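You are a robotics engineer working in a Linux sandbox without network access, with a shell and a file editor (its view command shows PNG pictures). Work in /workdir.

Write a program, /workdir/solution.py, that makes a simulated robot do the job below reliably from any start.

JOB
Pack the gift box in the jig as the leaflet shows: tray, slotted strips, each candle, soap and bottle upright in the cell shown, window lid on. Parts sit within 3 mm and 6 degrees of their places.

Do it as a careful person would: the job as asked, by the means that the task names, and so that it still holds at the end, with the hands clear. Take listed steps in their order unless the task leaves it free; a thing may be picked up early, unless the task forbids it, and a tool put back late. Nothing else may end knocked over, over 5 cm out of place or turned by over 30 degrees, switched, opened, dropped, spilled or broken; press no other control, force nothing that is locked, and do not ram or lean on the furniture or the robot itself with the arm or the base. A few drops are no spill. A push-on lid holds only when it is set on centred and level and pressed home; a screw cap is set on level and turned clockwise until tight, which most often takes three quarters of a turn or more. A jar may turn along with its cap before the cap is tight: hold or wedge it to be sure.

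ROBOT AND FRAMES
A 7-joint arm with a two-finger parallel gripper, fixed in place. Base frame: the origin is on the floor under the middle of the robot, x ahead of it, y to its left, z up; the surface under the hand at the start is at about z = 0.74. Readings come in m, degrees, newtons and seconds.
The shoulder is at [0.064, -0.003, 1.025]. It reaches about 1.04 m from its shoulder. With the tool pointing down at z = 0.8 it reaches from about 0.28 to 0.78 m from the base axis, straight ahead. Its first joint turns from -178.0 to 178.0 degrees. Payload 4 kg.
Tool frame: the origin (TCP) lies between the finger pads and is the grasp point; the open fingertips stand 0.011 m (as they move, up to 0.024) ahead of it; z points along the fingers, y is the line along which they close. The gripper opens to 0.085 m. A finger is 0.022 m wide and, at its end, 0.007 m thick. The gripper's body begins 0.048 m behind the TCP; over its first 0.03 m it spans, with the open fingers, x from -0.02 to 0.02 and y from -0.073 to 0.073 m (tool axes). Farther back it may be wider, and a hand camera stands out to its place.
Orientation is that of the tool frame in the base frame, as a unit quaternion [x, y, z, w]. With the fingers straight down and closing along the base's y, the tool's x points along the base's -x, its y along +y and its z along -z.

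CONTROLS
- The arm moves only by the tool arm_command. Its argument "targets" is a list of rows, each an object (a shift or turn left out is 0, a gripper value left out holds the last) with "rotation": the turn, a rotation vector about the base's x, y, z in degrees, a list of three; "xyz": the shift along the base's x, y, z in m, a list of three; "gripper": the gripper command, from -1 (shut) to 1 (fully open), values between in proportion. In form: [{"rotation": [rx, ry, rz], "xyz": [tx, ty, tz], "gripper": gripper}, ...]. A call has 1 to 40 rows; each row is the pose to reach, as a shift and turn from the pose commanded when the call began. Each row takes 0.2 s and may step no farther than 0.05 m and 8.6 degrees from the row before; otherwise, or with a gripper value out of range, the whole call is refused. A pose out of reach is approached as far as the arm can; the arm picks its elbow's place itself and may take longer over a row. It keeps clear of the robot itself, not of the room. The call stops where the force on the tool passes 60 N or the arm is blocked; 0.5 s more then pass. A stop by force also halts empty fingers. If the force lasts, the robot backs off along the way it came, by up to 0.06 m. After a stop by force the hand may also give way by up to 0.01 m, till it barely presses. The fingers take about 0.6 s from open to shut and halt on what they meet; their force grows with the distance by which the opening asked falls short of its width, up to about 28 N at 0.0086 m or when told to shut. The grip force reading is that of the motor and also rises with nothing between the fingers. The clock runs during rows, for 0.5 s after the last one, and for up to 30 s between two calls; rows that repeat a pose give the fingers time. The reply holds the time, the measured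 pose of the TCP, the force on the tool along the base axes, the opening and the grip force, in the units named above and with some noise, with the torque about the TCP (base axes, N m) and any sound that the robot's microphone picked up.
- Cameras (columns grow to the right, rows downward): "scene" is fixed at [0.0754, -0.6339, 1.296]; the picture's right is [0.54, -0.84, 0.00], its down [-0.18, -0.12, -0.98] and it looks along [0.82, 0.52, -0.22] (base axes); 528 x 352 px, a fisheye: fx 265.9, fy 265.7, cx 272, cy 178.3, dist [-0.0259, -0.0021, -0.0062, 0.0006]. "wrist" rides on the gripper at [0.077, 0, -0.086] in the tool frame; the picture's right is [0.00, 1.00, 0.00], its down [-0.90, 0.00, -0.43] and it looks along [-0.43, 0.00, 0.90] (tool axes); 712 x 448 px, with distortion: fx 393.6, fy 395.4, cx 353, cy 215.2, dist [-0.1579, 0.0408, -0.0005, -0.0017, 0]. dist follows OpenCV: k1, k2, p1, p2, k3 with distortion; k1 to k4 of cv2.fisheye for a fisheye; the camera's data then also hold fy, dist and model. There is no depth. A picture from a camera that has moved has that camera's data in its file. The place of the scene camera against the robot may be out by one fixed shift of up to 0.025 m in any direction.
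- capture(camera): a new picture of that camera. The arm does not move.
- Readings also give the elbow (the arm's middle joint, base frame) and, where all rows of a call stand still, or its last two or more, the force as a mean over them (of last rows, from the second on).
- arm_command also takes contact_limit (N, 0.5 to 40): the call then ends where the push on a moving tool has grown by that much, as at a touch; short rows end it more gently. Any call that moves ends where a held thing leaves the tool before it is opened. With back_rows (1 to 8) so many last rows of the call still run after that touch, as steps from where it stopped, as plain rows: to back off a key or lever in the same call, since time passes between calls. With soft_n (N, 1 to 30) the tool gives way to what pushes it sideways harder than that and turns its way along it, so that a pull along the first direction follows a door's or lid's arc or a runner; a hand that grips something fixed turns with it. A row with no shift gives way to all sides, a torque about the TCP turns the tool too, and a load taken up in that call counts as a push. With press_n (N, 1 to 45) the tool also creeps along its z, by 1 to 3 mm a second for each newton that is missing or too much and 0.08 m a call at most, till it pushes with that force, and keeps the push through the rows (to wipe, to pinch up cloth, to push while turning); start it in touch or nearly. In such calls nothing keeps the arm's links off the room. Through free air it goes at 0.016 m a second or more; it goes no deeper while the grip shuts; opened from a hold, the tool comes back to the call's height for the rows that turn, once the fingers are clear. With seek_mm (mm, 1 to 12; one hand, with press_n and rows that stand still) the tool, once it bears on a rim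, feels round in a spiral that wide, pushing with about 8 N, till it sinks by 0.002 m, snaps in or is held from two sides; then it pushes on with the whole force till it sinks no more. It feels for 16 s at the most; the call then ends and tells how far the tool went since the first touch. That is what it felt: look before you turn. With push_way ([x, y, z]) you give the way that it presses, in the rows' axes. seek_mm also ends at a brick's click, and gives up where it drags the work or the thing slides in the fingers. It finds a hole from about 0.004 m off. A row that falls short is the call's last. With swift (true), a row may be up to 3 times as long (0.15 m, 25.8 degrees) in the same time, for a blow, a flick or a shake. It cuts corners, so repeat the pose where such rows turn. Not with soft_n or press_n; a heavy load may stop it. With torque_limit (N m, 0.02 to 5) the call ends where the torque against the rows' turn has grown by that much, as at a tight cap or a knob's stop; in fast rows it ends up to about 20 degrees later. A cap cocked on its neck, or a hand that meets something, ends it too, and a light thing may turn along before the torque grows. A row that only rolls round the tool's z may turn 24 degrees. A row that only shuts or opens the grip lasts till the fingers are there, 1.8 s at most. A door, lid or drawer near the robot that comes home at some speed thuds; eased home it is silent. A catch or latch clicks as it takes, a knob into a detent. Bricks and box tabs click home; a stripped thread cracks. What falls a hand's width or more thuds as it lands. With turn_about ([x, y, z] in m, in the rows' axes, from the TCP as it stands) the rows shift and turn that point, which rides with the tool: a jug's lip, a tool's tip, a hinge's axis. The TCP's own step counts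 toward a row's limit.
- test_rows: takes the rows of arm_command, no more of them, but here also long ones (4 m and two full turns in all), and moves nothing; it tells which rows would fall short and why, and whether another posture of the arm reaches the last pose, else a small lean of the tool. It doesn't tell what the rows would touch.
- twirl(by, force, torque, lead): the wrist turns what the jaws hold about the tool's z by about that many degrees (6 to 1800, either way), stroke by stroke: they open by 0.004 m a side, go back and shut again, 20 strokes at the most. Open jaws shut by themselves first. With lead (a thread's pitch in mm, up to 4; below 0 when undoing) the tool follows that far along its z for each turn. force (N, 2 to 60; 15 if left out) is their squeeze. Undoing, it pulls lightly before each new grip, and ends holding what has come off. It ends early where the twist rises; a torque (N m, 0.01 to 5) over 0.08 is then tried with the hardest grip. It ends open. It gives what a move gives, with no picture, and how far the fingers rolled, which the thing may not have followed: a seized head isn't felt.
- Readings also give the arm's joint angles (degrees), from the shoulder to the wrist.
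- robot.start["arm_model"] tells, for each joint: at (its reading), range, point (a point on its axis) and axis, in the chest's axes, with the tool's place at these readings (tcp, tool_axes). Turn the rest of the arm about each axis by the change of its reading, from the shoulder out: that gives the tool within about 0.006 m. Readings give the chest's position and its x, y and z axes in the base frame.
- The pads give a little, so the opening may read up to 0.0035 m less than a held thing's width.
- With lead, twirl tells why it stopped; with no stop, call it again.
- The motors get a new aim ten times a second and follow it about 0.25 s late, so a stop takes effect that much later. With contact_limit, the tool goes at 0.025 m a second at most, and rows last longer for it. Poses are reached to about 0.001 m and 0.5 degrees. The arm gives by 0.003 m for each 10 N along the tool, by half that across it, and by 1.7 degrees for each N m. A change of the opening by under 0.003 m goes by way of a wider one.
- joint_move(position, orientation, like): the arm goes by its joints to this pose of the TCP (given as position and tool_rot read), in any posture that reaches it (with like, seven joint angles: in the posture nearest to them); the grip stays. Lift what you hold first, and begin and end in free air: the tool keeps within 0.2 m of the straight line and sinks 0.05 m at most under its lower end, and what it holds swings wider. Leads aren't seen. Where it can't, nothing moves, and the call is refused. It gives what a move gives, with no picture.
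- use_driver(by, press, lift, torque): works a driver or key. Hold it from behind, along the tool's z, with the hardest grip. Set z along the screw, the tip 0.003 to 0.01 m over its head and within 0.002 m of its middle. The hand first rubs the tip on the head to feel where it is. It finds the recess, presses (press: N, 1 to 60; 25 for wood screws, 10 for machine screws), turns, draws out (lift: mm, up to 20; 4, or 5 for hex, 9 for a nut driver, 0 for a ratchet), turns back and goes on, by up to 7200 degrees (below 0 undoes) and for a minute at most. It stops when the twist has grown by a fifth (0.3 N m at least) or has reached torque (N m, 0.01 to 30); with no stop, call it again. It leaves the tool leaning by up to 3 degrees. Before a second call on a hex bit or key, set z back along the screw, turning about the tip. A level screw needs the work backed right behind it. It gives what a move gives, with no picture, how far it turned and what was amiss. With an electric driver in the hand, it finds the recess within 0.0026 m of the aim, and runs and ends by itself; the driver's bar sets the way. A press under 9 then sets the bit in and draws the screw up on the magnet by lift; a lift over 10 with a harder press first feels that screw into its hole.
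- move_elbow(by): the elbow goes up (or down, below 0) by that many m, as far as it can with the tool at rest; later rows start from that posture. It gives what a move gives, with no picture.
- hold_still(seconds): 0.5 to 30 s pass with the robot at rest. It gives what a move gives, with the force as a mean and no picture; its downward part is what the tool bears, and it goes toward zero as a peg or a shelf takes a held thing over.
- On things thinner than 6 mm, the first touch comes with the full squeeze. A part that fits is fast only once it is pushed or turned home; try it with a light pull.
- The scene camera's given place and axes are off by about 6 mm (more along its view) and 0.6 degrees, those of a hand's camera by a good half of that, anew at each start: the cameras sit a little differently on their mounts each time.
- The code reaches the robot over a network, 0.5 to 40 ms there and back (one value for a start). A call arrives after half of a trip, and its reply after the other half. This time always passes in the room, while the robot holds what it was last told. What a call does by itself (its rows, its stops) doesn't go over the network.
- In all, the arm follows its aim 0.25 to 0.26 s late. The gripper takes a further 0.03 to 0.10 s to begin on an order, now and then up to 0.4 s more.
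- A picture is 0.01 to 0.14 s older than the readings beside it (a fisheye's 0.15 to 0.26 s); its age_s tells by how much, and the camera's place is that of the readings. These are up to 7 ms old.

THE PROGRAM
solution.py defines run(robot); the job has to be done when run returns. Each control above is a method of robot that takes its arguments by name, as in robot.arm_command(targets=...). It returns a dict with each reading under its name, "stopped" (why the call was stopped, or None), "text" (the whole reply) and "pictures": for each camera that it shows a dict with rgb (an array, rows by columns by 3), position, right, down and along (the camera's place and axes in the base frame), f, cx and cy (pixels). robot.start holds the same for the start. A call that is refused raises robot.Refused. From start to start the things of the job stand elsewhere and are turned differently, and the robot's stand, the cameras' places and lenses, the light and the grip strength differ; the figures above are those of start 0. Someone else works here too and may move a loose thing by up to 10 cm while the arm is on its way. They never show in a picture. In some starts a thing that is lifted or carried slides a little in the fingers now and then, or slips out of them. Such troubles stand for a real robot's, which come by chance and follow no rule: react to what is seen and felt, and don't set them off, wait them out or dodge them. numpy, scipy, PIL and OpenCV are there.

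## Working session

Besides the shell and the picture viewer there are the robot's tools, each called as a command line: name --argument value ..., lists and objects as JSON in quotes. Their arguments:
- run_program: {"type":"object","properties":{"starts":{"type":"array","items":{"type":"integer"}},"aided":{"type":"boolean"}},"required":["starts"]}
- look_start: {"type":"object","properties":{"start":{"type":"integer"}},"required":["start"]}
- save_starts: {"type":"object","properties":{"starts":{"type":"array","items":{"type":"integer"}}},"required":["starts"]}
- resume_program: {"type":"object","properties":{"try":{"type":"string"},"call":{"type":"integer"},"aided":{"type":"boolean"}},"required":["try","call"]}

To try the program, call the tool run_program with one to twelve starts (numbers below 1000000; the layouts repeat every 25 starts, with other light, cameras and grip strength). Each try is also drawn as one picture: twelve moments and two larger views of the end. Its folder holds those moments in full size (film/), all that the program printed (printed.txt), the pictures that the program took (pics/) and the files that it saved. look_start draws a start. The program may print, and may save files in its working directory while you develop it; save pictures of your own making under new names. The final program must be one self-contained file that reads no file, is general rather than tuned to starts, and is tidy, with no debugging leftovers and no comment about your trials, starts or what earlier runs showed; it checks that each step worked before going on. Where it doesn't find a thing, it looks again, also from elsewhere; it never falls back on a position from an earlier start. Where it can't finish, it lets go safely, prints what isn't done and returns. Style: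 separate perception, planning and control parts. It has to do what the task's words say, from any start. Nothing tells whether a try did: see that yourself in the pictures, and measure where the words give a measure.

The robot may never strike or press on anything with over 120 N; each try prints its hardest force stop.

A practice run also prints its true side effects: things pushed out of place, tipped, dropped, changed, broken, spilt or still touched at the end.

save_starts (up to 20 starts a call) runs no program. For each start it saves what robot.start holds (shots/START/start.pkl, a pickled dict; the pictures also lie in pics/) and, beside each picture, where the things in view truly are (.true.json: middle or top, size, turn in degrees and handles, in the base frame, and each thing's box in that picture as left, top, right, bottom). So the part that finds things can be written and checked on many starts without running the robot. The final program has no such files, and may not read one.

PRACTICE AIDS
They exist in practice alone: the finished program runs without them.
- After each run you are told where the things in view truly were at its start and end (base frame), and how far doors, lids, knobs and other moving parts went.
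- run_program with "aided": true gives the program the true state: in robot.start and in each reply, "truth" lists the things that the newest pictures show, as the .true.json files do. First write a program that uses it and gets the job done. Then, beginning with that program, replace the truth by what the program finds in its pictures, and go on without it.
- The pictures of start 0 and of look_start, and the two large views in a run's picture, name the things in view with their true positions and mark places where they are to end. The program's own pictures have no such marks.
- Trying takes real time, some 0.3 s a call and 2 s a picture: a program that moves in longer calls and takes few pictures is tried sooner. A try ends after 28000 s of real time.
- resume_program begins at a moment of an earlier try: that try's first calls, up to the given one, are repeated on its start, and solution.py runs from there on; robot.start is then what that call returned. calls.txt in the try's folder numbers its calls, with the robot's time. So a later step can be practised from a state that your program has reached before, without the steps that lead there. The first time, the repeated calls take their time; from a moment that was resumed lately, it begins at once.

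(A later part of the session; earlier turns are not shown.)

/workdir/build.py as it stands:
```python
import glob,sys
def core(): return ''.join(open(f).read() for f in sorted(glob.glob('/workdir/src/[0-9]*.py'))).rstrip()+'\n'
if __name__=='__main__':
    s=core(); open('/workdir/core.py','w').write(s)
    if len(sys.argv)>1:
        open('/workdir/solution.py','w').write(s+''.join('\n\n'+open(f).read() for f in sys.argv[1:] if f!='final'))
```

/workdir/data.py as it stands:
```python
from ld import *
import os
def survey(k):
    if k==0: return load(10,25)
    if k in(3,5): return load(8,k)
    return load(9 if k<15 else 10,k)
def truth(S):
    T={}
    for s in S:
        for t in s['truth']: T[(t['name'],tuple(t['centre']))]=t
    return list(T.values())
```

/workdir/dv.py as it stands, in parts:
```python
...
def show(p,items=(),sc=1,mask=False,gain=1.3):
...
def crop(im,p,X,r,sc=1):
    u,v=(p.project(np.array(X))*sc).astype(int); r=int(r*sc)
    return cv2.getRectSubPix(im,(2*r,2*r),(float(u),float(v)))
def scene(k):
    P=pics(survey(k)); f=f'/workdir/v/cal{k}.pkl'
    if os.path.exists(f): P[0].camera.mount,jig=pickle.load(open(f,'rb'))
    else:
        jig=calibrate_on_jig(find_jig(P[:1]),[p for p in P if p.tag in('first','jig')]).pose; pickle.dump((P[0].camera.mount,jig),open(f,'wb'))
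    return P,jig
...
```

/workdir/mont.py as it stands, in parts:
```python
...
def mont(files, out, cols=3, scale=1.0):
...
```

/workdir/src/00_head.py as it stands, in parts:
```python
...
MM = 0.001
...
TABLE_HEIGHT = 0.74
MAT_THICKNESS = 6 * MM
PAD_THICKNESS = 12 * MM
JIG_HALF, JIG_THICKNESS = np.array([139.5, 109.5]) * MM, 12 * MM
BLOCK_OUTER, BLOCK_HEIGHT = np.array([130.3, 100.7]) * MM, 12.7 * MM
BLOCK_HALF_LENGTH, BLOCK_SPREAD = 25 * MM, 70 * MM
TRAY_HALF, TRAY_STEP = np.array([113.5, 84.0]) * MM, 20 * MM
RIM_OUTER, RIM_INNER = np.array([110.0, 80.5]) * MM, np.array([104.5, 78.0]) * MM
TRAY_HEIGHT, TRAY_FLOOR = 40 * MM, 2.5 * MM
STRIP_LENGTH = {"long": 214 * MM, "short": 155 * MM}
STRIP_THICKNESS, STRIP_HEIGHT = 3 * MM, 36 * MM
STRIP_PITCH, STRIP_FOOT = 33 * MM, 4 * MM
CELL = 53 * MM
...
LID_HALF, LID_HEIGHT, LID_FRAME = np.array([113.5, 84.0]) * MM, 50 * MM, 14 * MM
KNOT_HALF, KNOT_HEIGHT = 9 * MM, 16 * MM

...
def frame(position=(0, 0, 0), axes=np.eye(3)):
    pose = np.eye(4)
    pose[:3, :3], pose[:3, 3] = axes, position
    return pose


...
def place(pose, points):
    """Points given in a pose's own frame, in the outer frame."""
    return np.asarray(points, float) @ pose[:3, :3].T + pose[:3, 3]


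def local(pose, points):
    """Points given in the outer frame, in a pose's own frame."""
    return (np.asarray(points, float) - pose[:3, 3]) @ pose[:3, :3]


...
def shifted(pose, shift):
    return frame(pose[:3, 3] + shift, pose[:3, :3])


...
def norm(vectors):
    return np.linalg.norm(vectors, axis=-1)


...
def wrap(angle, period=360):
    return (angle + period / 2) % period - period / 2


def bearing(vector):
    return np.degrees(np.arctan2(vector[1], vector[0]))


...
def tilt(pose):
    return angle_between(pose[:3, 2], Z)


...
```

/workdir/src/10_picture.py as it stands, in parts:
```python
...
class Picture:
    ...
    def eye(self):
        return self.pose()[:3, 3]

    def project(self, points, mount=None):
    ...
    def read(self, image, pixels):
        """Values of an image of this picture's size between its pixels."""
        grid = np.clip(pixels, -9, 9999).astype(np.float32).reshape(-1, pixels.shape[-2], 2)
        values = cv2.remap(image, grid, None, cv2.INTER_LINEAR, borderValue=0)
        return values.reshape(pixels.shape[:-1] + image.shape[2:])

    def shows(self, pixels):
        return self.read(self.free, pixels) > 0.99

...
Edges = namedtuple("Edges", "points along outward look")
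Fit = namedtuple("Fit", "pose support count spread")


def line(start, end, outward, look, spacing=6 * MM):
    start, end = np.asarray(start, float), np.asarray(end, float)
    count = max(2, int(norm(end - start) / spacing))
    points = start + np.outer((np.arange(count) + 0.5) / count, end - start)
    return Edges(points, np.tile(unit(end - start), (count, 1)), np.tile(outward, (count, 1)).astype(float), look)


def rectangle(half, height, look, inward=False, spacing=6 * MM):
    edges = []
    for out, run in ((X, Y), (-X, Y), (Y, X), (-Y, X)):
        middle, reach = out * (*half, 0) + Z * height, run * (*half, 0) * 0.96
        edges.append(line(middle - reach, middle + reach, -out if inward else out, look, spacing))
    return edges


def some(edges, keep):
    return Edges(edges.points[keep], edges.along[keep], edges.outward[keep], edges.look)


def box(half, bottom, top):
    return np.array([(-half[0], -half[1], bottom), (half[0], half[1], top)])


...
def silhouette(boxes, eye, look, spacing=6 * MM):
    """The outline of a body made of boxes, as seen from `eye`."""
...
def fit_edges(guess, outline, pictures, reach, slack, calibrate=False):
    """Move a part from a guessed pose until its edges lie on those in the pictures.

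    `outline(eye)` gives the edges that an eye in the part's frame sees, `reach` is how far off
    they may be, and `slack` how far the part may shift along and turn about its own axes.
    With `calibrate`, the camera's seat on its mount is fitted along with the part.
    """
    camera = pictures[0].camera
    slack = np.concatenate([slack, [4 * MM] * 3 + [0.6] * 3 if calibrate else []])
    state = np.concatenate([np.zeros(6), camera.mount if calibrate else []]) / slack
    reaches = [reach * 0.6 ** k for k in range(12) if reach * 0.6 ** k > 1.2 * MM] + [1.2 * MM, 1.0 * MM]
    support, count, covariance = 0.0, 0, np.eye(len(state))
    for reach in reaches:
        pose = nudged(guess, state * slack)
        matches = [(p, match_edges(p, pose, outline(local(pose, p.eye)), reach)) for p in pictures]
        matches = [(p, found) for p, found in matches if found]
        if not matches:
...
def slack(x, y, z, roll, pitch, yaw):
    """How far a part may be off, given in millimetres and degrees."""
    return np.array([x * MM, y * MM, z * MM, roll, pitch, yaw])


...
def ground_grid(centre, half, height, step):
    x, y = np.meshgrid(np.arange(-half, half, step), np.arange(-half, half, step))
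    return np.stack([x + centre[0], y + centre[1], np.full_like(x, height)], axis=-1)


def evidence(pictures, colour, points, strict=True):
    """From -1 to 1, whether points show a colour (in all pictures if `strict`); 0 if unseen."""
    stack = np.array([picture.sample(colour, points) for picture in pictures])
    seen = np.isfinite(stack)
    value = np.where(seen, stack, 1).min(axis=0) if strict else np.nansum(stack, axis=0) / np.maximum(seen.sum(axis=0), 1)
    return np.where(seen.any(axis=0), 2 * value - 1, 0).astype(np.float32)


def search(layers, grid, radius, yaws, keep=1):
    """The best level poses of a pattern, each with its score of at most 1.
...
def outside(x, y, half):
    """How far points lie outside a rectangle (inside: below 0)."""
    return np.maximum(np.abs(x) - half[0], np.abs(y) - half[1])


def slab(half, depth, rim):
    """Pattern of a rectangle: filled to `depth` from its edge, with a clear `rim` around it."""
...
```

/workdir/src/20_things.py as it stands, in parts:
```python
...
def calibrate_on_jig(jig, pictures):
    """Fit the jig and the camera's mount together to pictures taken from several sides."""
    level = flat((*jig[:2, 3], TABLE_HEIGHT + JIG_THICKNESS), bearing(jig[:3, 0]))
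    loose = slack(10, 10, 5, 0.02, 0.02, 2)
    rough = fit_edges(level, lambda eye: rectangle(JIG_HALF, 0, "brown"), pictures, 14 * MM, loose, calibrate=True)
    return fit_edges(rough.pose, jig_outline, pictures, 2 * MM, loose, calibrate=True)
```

```bash
cd /workdir && python3 - <<'E'
import re
s=open('src/00_head.py').read()
s=s.replace("np.array([139.5, 109.5]) * MM, 12 * MM","np.array([140.0, 110.0]) * MM, 12.5 * MM").replace("np.array([130.3, 100.7]) * MM, 12.7 * MM","np.array([130.4, 100.8]) * MM, 13.3 * MM")
open('src/00_head.py','w').write(s)
s=open('src/10_picture.py').read()
s=s.replace("[4 * MM] * 3 + [0.6] * 3 if calibrate","MOUNT_SLACK if calibrate").replace('Fit = namedtuple("Fit", "pose support count spread")','Fit = namedtuple("Fit", "pose support count spread")\nMOUNT_SLACK = [3 * MM, 3 * MM, 5 * MM, 0.3, 0.3, 0.3]')
open('src/10_picture.py','w').write(s)
s=open('src/20_things.py').read()
s=s.replace("""    loose = slack(10, 10, 5, 0.02, 0.02, 2)
""","""    loose = slack(10, 10, 0.3, 0.02, 0.02, 2)
""")
s+='''def tray_silhouette(eye):
    return silhouette([box(TRAY_HALF, 0, TRAY_STEP), box(RIM_OUTER, TRAY_STEP, TRAY_HEIGHT)], eye, "brown")


def tray_rim(eye, spacing=6 * MM):
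    """Both edges of the rim's top, which is lit better than the walls below it."""
    edges = rectangle(RIM_OUTER, TRAY_HEIGHT, "bright", spacing=spacing)
    for edge in rectangle(RIM_INNER, TRAY_HEIGHT, "bright", inward=True, spacing=spacing):
        if (eye - edge.points[0]) @ edge.outward[0] > 0.1 * eye[2]:
            edges.append(some(edge, np.abs(np.abs(edge.points[:, 1]) - CELL / 2) > 6 * MM))
    return edges


def tray_outline(eye):
    return tray_silhouette(eye) + tray_rim(eye)


def refine_tray(guess, pictures, reach):
    rough = fit_edges(guess, tray_silhouette, pictures, reach, slack(10, 10, 5, 3, 3, 4))
    return fit_edges(rough.pose, tray_outline, pictures, 1.5 * MM, slack(3, 3, 3, 2, 2, 2))


def find_tray(pictures, near, within):
    grid = ground_grid(near, within + 0.15, TABLE_HEIGHT + MAT_THICKNESS + TRAY_HEIGHT, 5 * MM)
    layers = [(evidence(pictures, "kraft", grid), slab(RIM_OUTER, 0.2, 0.02))]
    fits = [refine_tray(shifted(pose, -TRAY_HEIGHT * Z), pictures, 12 * MM)
            for score, pose in search(layers, grid, 0.17, np.arange(0, 180, 3), keep=2) if score > 0.35]
    return best_fit(fits)


def best_fit(fits, support=0.5, count=30):
    return max((fit for fit in fits if fit.support > support and fit.count > count), key=lambda fit: fit.count, default=None)


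def strip_outline(kind, buried=0.0):
    """Edges of a strip whose lowest `buried` is hidden."""
    half = np.array([STRIP_LENGTH[kind], STRIP_THICKNESS]) / 2

    def outline(eye):
        edges = silhouette([box(half, buried, STRIP_HEIGHT)], eye, "brown", 4 * MM)
        edges = [edge for edge in edges if edge.points[:, 2].max() > buried + MM]
        side = Y * np.sign(eye[1])
        top = side * half[1] + STRIP_HEIGHT * Z
        return edges + [line(top - half[0] * X, top + half[0] * X, side, "bright")]
    return outline


RACK = ["short"] * 3 + ["long"] * 2


def refine_standing_strip(kind, guess, pictures, reach):
    return fit_edges(guess, strip_outline(kind, PAD_THICKNESS - STRIP_FOOT), pictures, reach, slack(5, 4, 0.5, 2, 0.3, 2))


def find_rack(pictures, jig):
    """The poses of the five strips that stand in the pad, from near to far, or None."""
    def pattern(x, y):
        wanted = np.zeros(x.shape, int)
        for index, kind in enumerate(RACK):
            off, end = np.abs(y - (index - 2) * STRIP_PITCH), np.abs(x) - STRIP_LENGTH[kind] / 2
            wanted += (off < 2.5 * MM) & (end < 0)
            wanted -= (off < 2.5 * MM) & (end > 4 * MM) & (end < 0.03) | (np.abs(off - 0.014) < 2 * MM) & (end < 0)
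        return wanted

    foot = TABLE_HEIGHT + STRIP_FOOT
    grid = ground_grid(place(jig, (-0.33, -0.08, 0)), 0.27, foot + 0.7 * STRIP_HEIGHT, 2.5 * MM)
    yaws = bearing(jig[:3, 0]) + np.arange(-20, 20.1, 1.5)
    (score, rack), = search([(evidence(pictures, "brown", grid, strict=False), pattern)], grid, 0.16, yaws)
    rack[2, 3] = foot
    fits = [refine_standing_strip(kind, rack @ frame((index - 2) * STRIP_PITCH * Y), pictures, 6 * MM)
            for index, kind in enumerate(RACK)]
    return [fit.pose for fit in fits] if score > 0.25 and all(fit.support > 0.3 for fit in fits) else None


def lid_silhouette(eye):
    return silhouette([box(LID_HALF, 0, LID_HEIGHT)], eye, "brown")


def lid_outline(eye):
    edges = lid_silhouette(eye) + rectangle(LID_HALF - LID_FRAME, LID_HEIGHT, "bright", inward=True)
    edges += [edge for edge in rectangle(LID_HALF, LID_HEIGHT, "bright") if (eye - edge.points[0]) @ edge.outward[0] > 0]
    edges = [some(edge, np.abs(edge.points[:, 0]) > RIBBON_HALF + 3 * MM) for edge in edges]
    for across, along in product((-1, 1), (-1, 1)):
        start = np.array([across * RIBBON_HALF, along * 0.025, LID_HEIGHT])
        edges.append(line(start, start + along * 0.055 * Y, across * X, "ribbon"))
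    return edges


def refine_lid(guess, pictures, reach):
    rough = fit_edges(guess, lid_silhouette, pictures, reach, slack(10, 10, 5, 3, 3, 4))
    return fit_edges(rough.pose, lid_outline, pictures, 2.5 * MM, slack(3, 3, 3, 2, 2, 2))


def find_lid(pictures, near, within):
    def ribbon(x, y):
        return (outside(x, y, (RIBBON_HALF, LID_HALF[1])) < 0).astype(int)

    grid = ground_grid(near, within + 0.15, TABLE_HEIGHT + PAD_THICKNESS + LID_HEIGHT, 4 * MM)
    layers = [(evidence(pictures, "kraft", grid, strict=False), slab(LID_HALF, LID_FRAME, 0.02)),
              (evidence(pictures, "ribbon", grid, strict=False), ribbon)]
    fits = [refine_lid(shifted(pose, -LID_HEIGHT * Z), pictures, 12 * MM)
            for score, pose in search(layers, grid, 0.17, np.arange(0, 180, 3), keep=2) if score > 0.15]
    return best_fit(fits, support=0.4)


'''
open('src/20_things.py','w').write(s)
s=open('src/00_head.py').read()
s=s.replace("KNOT_HALF, KNOT_HEIGHT = 9 * MM, 16 * MM","RIBBON_HALF, KNOT_HALF, KNOT_HEIGHT = 6 * MM, 9 * MM, 16 * MM")
open('src/00_head.py','w').write(s)
E
rm -f v/cal*.pkl; cat > t.py <<'E'
from dv import *
out={}
ims=[]
for k in range(25):
    t=time.time(); P,jig=scene(k); T=truth(survey(k))
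    tr=find_tray([p for p in P if p.tag in('goods','mid','right')],place(jig,(0.3,0.1,0)),0.3)
    tt=[t for t in T if t['name']=='kraft tray'][0]
    rk=find_rack([p for p in P if p.tag in('strips','lid','left','first')],jig)
    ld=find_lid([p for p in P if p.tag in('lid','left')],place(jig,(-0.33,0.15,0)),0.25)
    st=sorted([t['centre'] for t in T if 'strip' in t['name']],key=lambda c:local(jig,c)[1])
    print(k,'tray',tr and (((place(tr.pose,(0,0,0.02))-tt['centre'])*1e3).round(1),round(wrap(bearing(tr.pose[:3,0])-tt['yaw'],180),1),round(tilt(tr.pose),1),round(tr.support,2)),
      'rack',rk and (np.abs(np.array([place(r,(0,0,0.018)) for r in rk])-st[-5:]).max(0)*1e3).round(1),
      'lid',ld and (local(jig,ld.pose[:3,3]).round(3),'r %.3f rel %.0f tilt %.1f sup %.2f'%(np.hypot(ld.pose[0,3]-0.06,ld.pose[1,3]),wrap(bearing(ld.pose[:3,0])-bearing(ld.pose[:3,3]-[0.06,0,0]),180),tilt(ld.pose),ld.support)),round(time.time()-t,1))
    out[k]=(tr,rk,ld)
    if k in(1,4,17) and ld and tr:
        p=P[1]; ims.append(crop(show(p,[(ld.pose,lid_outline)],2.2),p,ld.pose[:3,3],165,2.2))
        p=P[8]; ims.append(crop(show(p,[(tr.pose,tray_outline)],2.2),p,tr.pose[:3,3],165,2.2))
pickle.dump(out,open('v/found.pkl','wb'))
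mont(ims[:4],'v/a.png',2)
E
python3 t.py | sed 's/np.float64//g; s/array//g'
```

```text
0 tray (([-1.7,  0.2,  1.4]), (0.1), (0.9), 0.95) rack [1.7 0.7 0.2] lid (([-0.4  ,  0.138,  0.001]), 'r 0.847 rel 80 tilt 4.5 sup 0.67') 1.2
1 tray (([-0.3,  1.6, -0.1]), (0.1), (0.2), 0.9) rack [1.  0.3 0.5] lid (([-0.347,  0.131,  0.002]), 'r 0.840 rel 50 tilt 4.2 sup 0.66') 1.3
2 tray (([-0.7, -0.6,  0.4]), (0.1), (0.5), 0.99) rack [0.6 1.6 0.1] lid (([-0.329,  0.077,  0.005]), 'r 0.865 rel 51 tilt 0.3 sup 0.62') 1.2
3 tray (([0.5, 0.8, 0.6]), (-0.3), (0.6), 0.99) rack [1.  0.8 0. ] lid (([-0.31 ,  0.076,  0.004]), 'r 0.714 rel 50 tilt 0.6 sup 0.62') 1.0
4 tray (([ 0.8,  0. , -0.8]), (0.1), (3.1), 0.91) rack [1.1 1.2 0.4] lid (([-0.366,  0.121,  0.004]), 'r 0.822 rel 89 tilt 0.5 sup 0.62') 1.1
5 tray (([ 1.6, -0.2, -0.8]), (-0.4), (0.4), 0.99) rack [2.1 0.6 0. ] lid (([-0.303,  0.078,  0.004]), 'r 0.792 rel 51 tilt 0.7 sup 0.62') 1.0
6 tray (([-1.6,  1. ,  0.6]), (-0.0), (0.1), 0.95) rack [1.5 0.5 0.3] lid (([-0.364,  0.136,  0.001]), 'r 0.794 rel -33 tilt 3.5 sup 0.68') 1.1
7 tray (([ 0.6, -0.8,  0.4]), (-0.1), (0.4), 0.93) rack [0.9 0.8 0.8] lid (([-0.378,  0.132,  0.001]), 'r 0.897 rel 72 tilt 4.4 sup 0.67') 1.2
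8 tray (([-0.1, -0.9,  0.2]), (0.5), (0.8), 0.96) rack [1.1 1.3 0.3] lid (([-0.326,  0.079,  0.004]), 'r 0.796 rel 53 tilt 0.4 sup 0.61') 1.1
9 tray (([ 0.8, -0.1,  1. ]), (0.1), (0.4), 0.95) rack [1.  0.6 0.6] lid (([-0.395,  0.126,  0.001]), 'r 0.845 rel 80 tilt 3.8 sup 0.66') 1.1
10 tray (([0. , 0.8, 0.5]), (0.1), (0.7), 0.96) rack [0.9 1.1 0.8] lid (([-0.381,  0.163,  0.002]), 'r 0.838 rel -49 tilt 3.5 sup 0.67') 1.2
11 tray (([ 0.6, -0.6,  0.5]), (0.0), (0.5), 0.93) rack [1.1 0.9 0.2] lid (([-0.275,  0.078,  0.004]), 'r 0.787 rel 48 tilt 0.1 sup 0.59') 1.2
12 tray (([-0.5,  0.5,  0.1]), (-0.4), (0.3), 0.93) rack [0.2 0.6 0.3] lid (([-0.311,  0.072,  0.004]), 'r 0.861 rel 53 tilt 0.3 sup 0.62') 1.1
13 tray (([0.8, 0.5, 0.6]), (0.0), (0.4), 0.97) rack [1.  0.5 0.3] lid (([-0.387,  0.131,  0.005]), 'r 0.884 rel 4 tilt 0.4 sup 0.62') 1.1
14 tray (([-0.6,  0.8,  1.2]), (0.1), (0.3), 0.9) rack [0.8 0.9 1.7] lid (([-0.331,  0.12 ,  0.004]), 'r 0.863 rel -40 tilt 0.3 sup 0.62') 1.2
15 tray (([-0.5, -0.1,  0.9]), (0.5), (0.9), 0.92) rack [0.3 0.6 0.2] lid (([-0.368,  0.156,  0.003]), 'r 0.944 rel 18 tilt 4.2 sup 0.67') 1.2
16 tray (([-0.7,  0.5, -0.2]), (0.4), (0.7), 1.0) rack [0.6 0.9 0.5] lid (([-0.309,  0.076,  0.004]), 'r 0.684 rel 62 tilt 0.5 sup 0.63') 1.1
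17 tray (([-0.2,  1.6,  0. ]), (0.1), (0.9), 0.92) rack [1.  1.7 0.3] lid (([-0.383,  0.108,  0.003]), 'r 0.856 rel 46 tilt 4.0 sup 0.65') 1.1
18 tray (([-0.5,  0.2,  0.5]), (0.1), (0.6), 0.96) rack [1.  0.7 0.2] lid (([-0.391,  0.135,  0.002]), 'r 0.839 rel -36 tilt 4.1 sup 0.64') 1.1
19 tray (([0.3, 0.3, 0.1]), (0.1), (0.5), 0.94) rack [1.  0.6 0.7] lid (([-0.373,  0.111,  0.003]), 'r 0.860 rel 65 tilt 4.4 sup 0.60') 1.2
20 tray (([-0.1, -0. , -0.1]), (0.4), (0.6), 0.96) rack [0.8 0.7 0.4] lid (([-0.342,  0.08 ,  0.004]), 'r 0.766 rel 50 tilt 0.2 sup 0.61') 1.2
21 tray (([ 0.4,  0.6, -0.1]), (-0.2), (2.9), 1.0) rack [1.2 0.5 0.7] lid (([-0.423,  0.139,  0.001]), 'r 0.803 rel 80 tilt 3.8 sup 0.65') 1.2
22 tray (([-0.3,  0.4,  0.3]), (-0.3), (0.2), 0.93) rack [0.9 0.9 0.6] lid (([-0.411,  0.076,  0.004]), 'r 0.917 rel 38 tilt 0.3 sup 0.56') 1.3
23 tray (([-0.1, -0.8,  0.4]), (-0.1), (0.4), 0.95) rack [0.3 0.7 0.5] lid (([-0.375,  0.169,  0.004]), 'r 0.884 rel -41 tilt 0.2 sup 0.62') 1.3
24 tray (([-0.4,  0.8,  0.2]), (0.1), (0.4), 0.97) rack [0.5 0.5 0.4] lid (([-0.4  ,  0.103,  0.005]), 'r 0.870 rel 39 tilt 0.4 sup 0.62') 1.1
```

View /workdir/v/a.png

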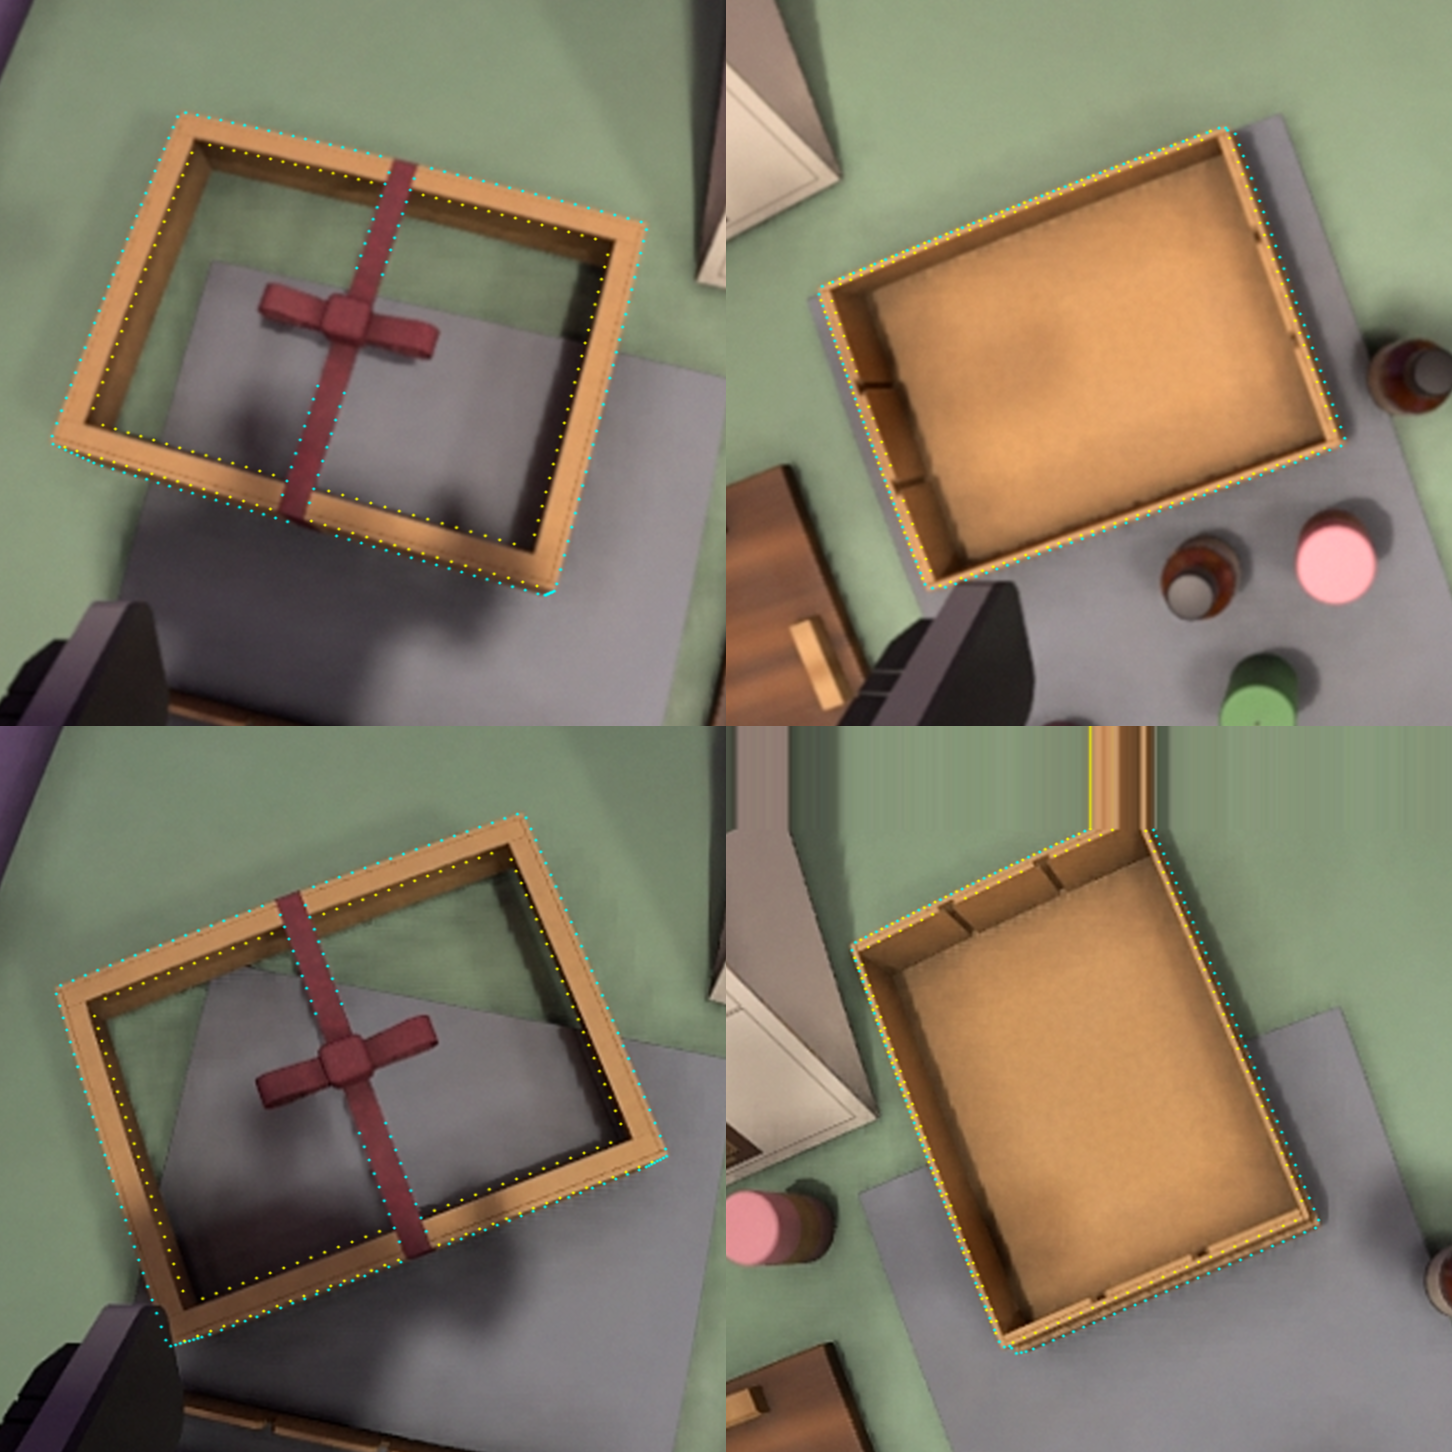

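```bash
cd /workdir && cat > t.py <<'E'
from dv import *
ims=[]
for n in('oil bottle','pink soap','green candle'):
    c=[]
    for k in range(25):
        P,jig=scene(k)
        for t in truth(survey(k)):
            if t['name']!=n: continue
            for p in P:
                X0=np.array(t['centre']); d=X0-p.eye; px=p.project(X0[None])
                if p.shows(px+np.array([[0,0],[45,45],[-45,45],[45,-45],[-45,-45]])).all(): c.append((np.hypot(*d[:2])/norm(d)/norm(d),k,p.tag,crop(show(p,sc=3,gain=1.8),p,X0,0.045*393/norm(d),3)))
    c.sort(key=lambda x:-x[0]); ims+=[cv2.resize(x[3],(300,300)) for x in c[:10 if n[0]=='o' else 5]]
mont(ims,'v/a.png',5)
ims=[]
for k in range(25):
    P,jig=scene(k); p=[p for p in P if p.tag=='leaf'][0]
    u,v=np.meshgrid(np.arange(-0.02,0.17,0.0006),np.arange(0.12,-0.02,-0.0006))
    G=place(jig,np.stack([u,0.197+v*np.sin(0.35),-0.0125+v*np.cos(0.35)],-1))
    ims.append(lab(np.clip(p.read(p.rgb,p.project(G))[...,::-1]*1.6,0,255).astype(np.uint8),k))
mont(ims,'v/b.png',5)
E
python3 t.py
```

```text
(no output)
```

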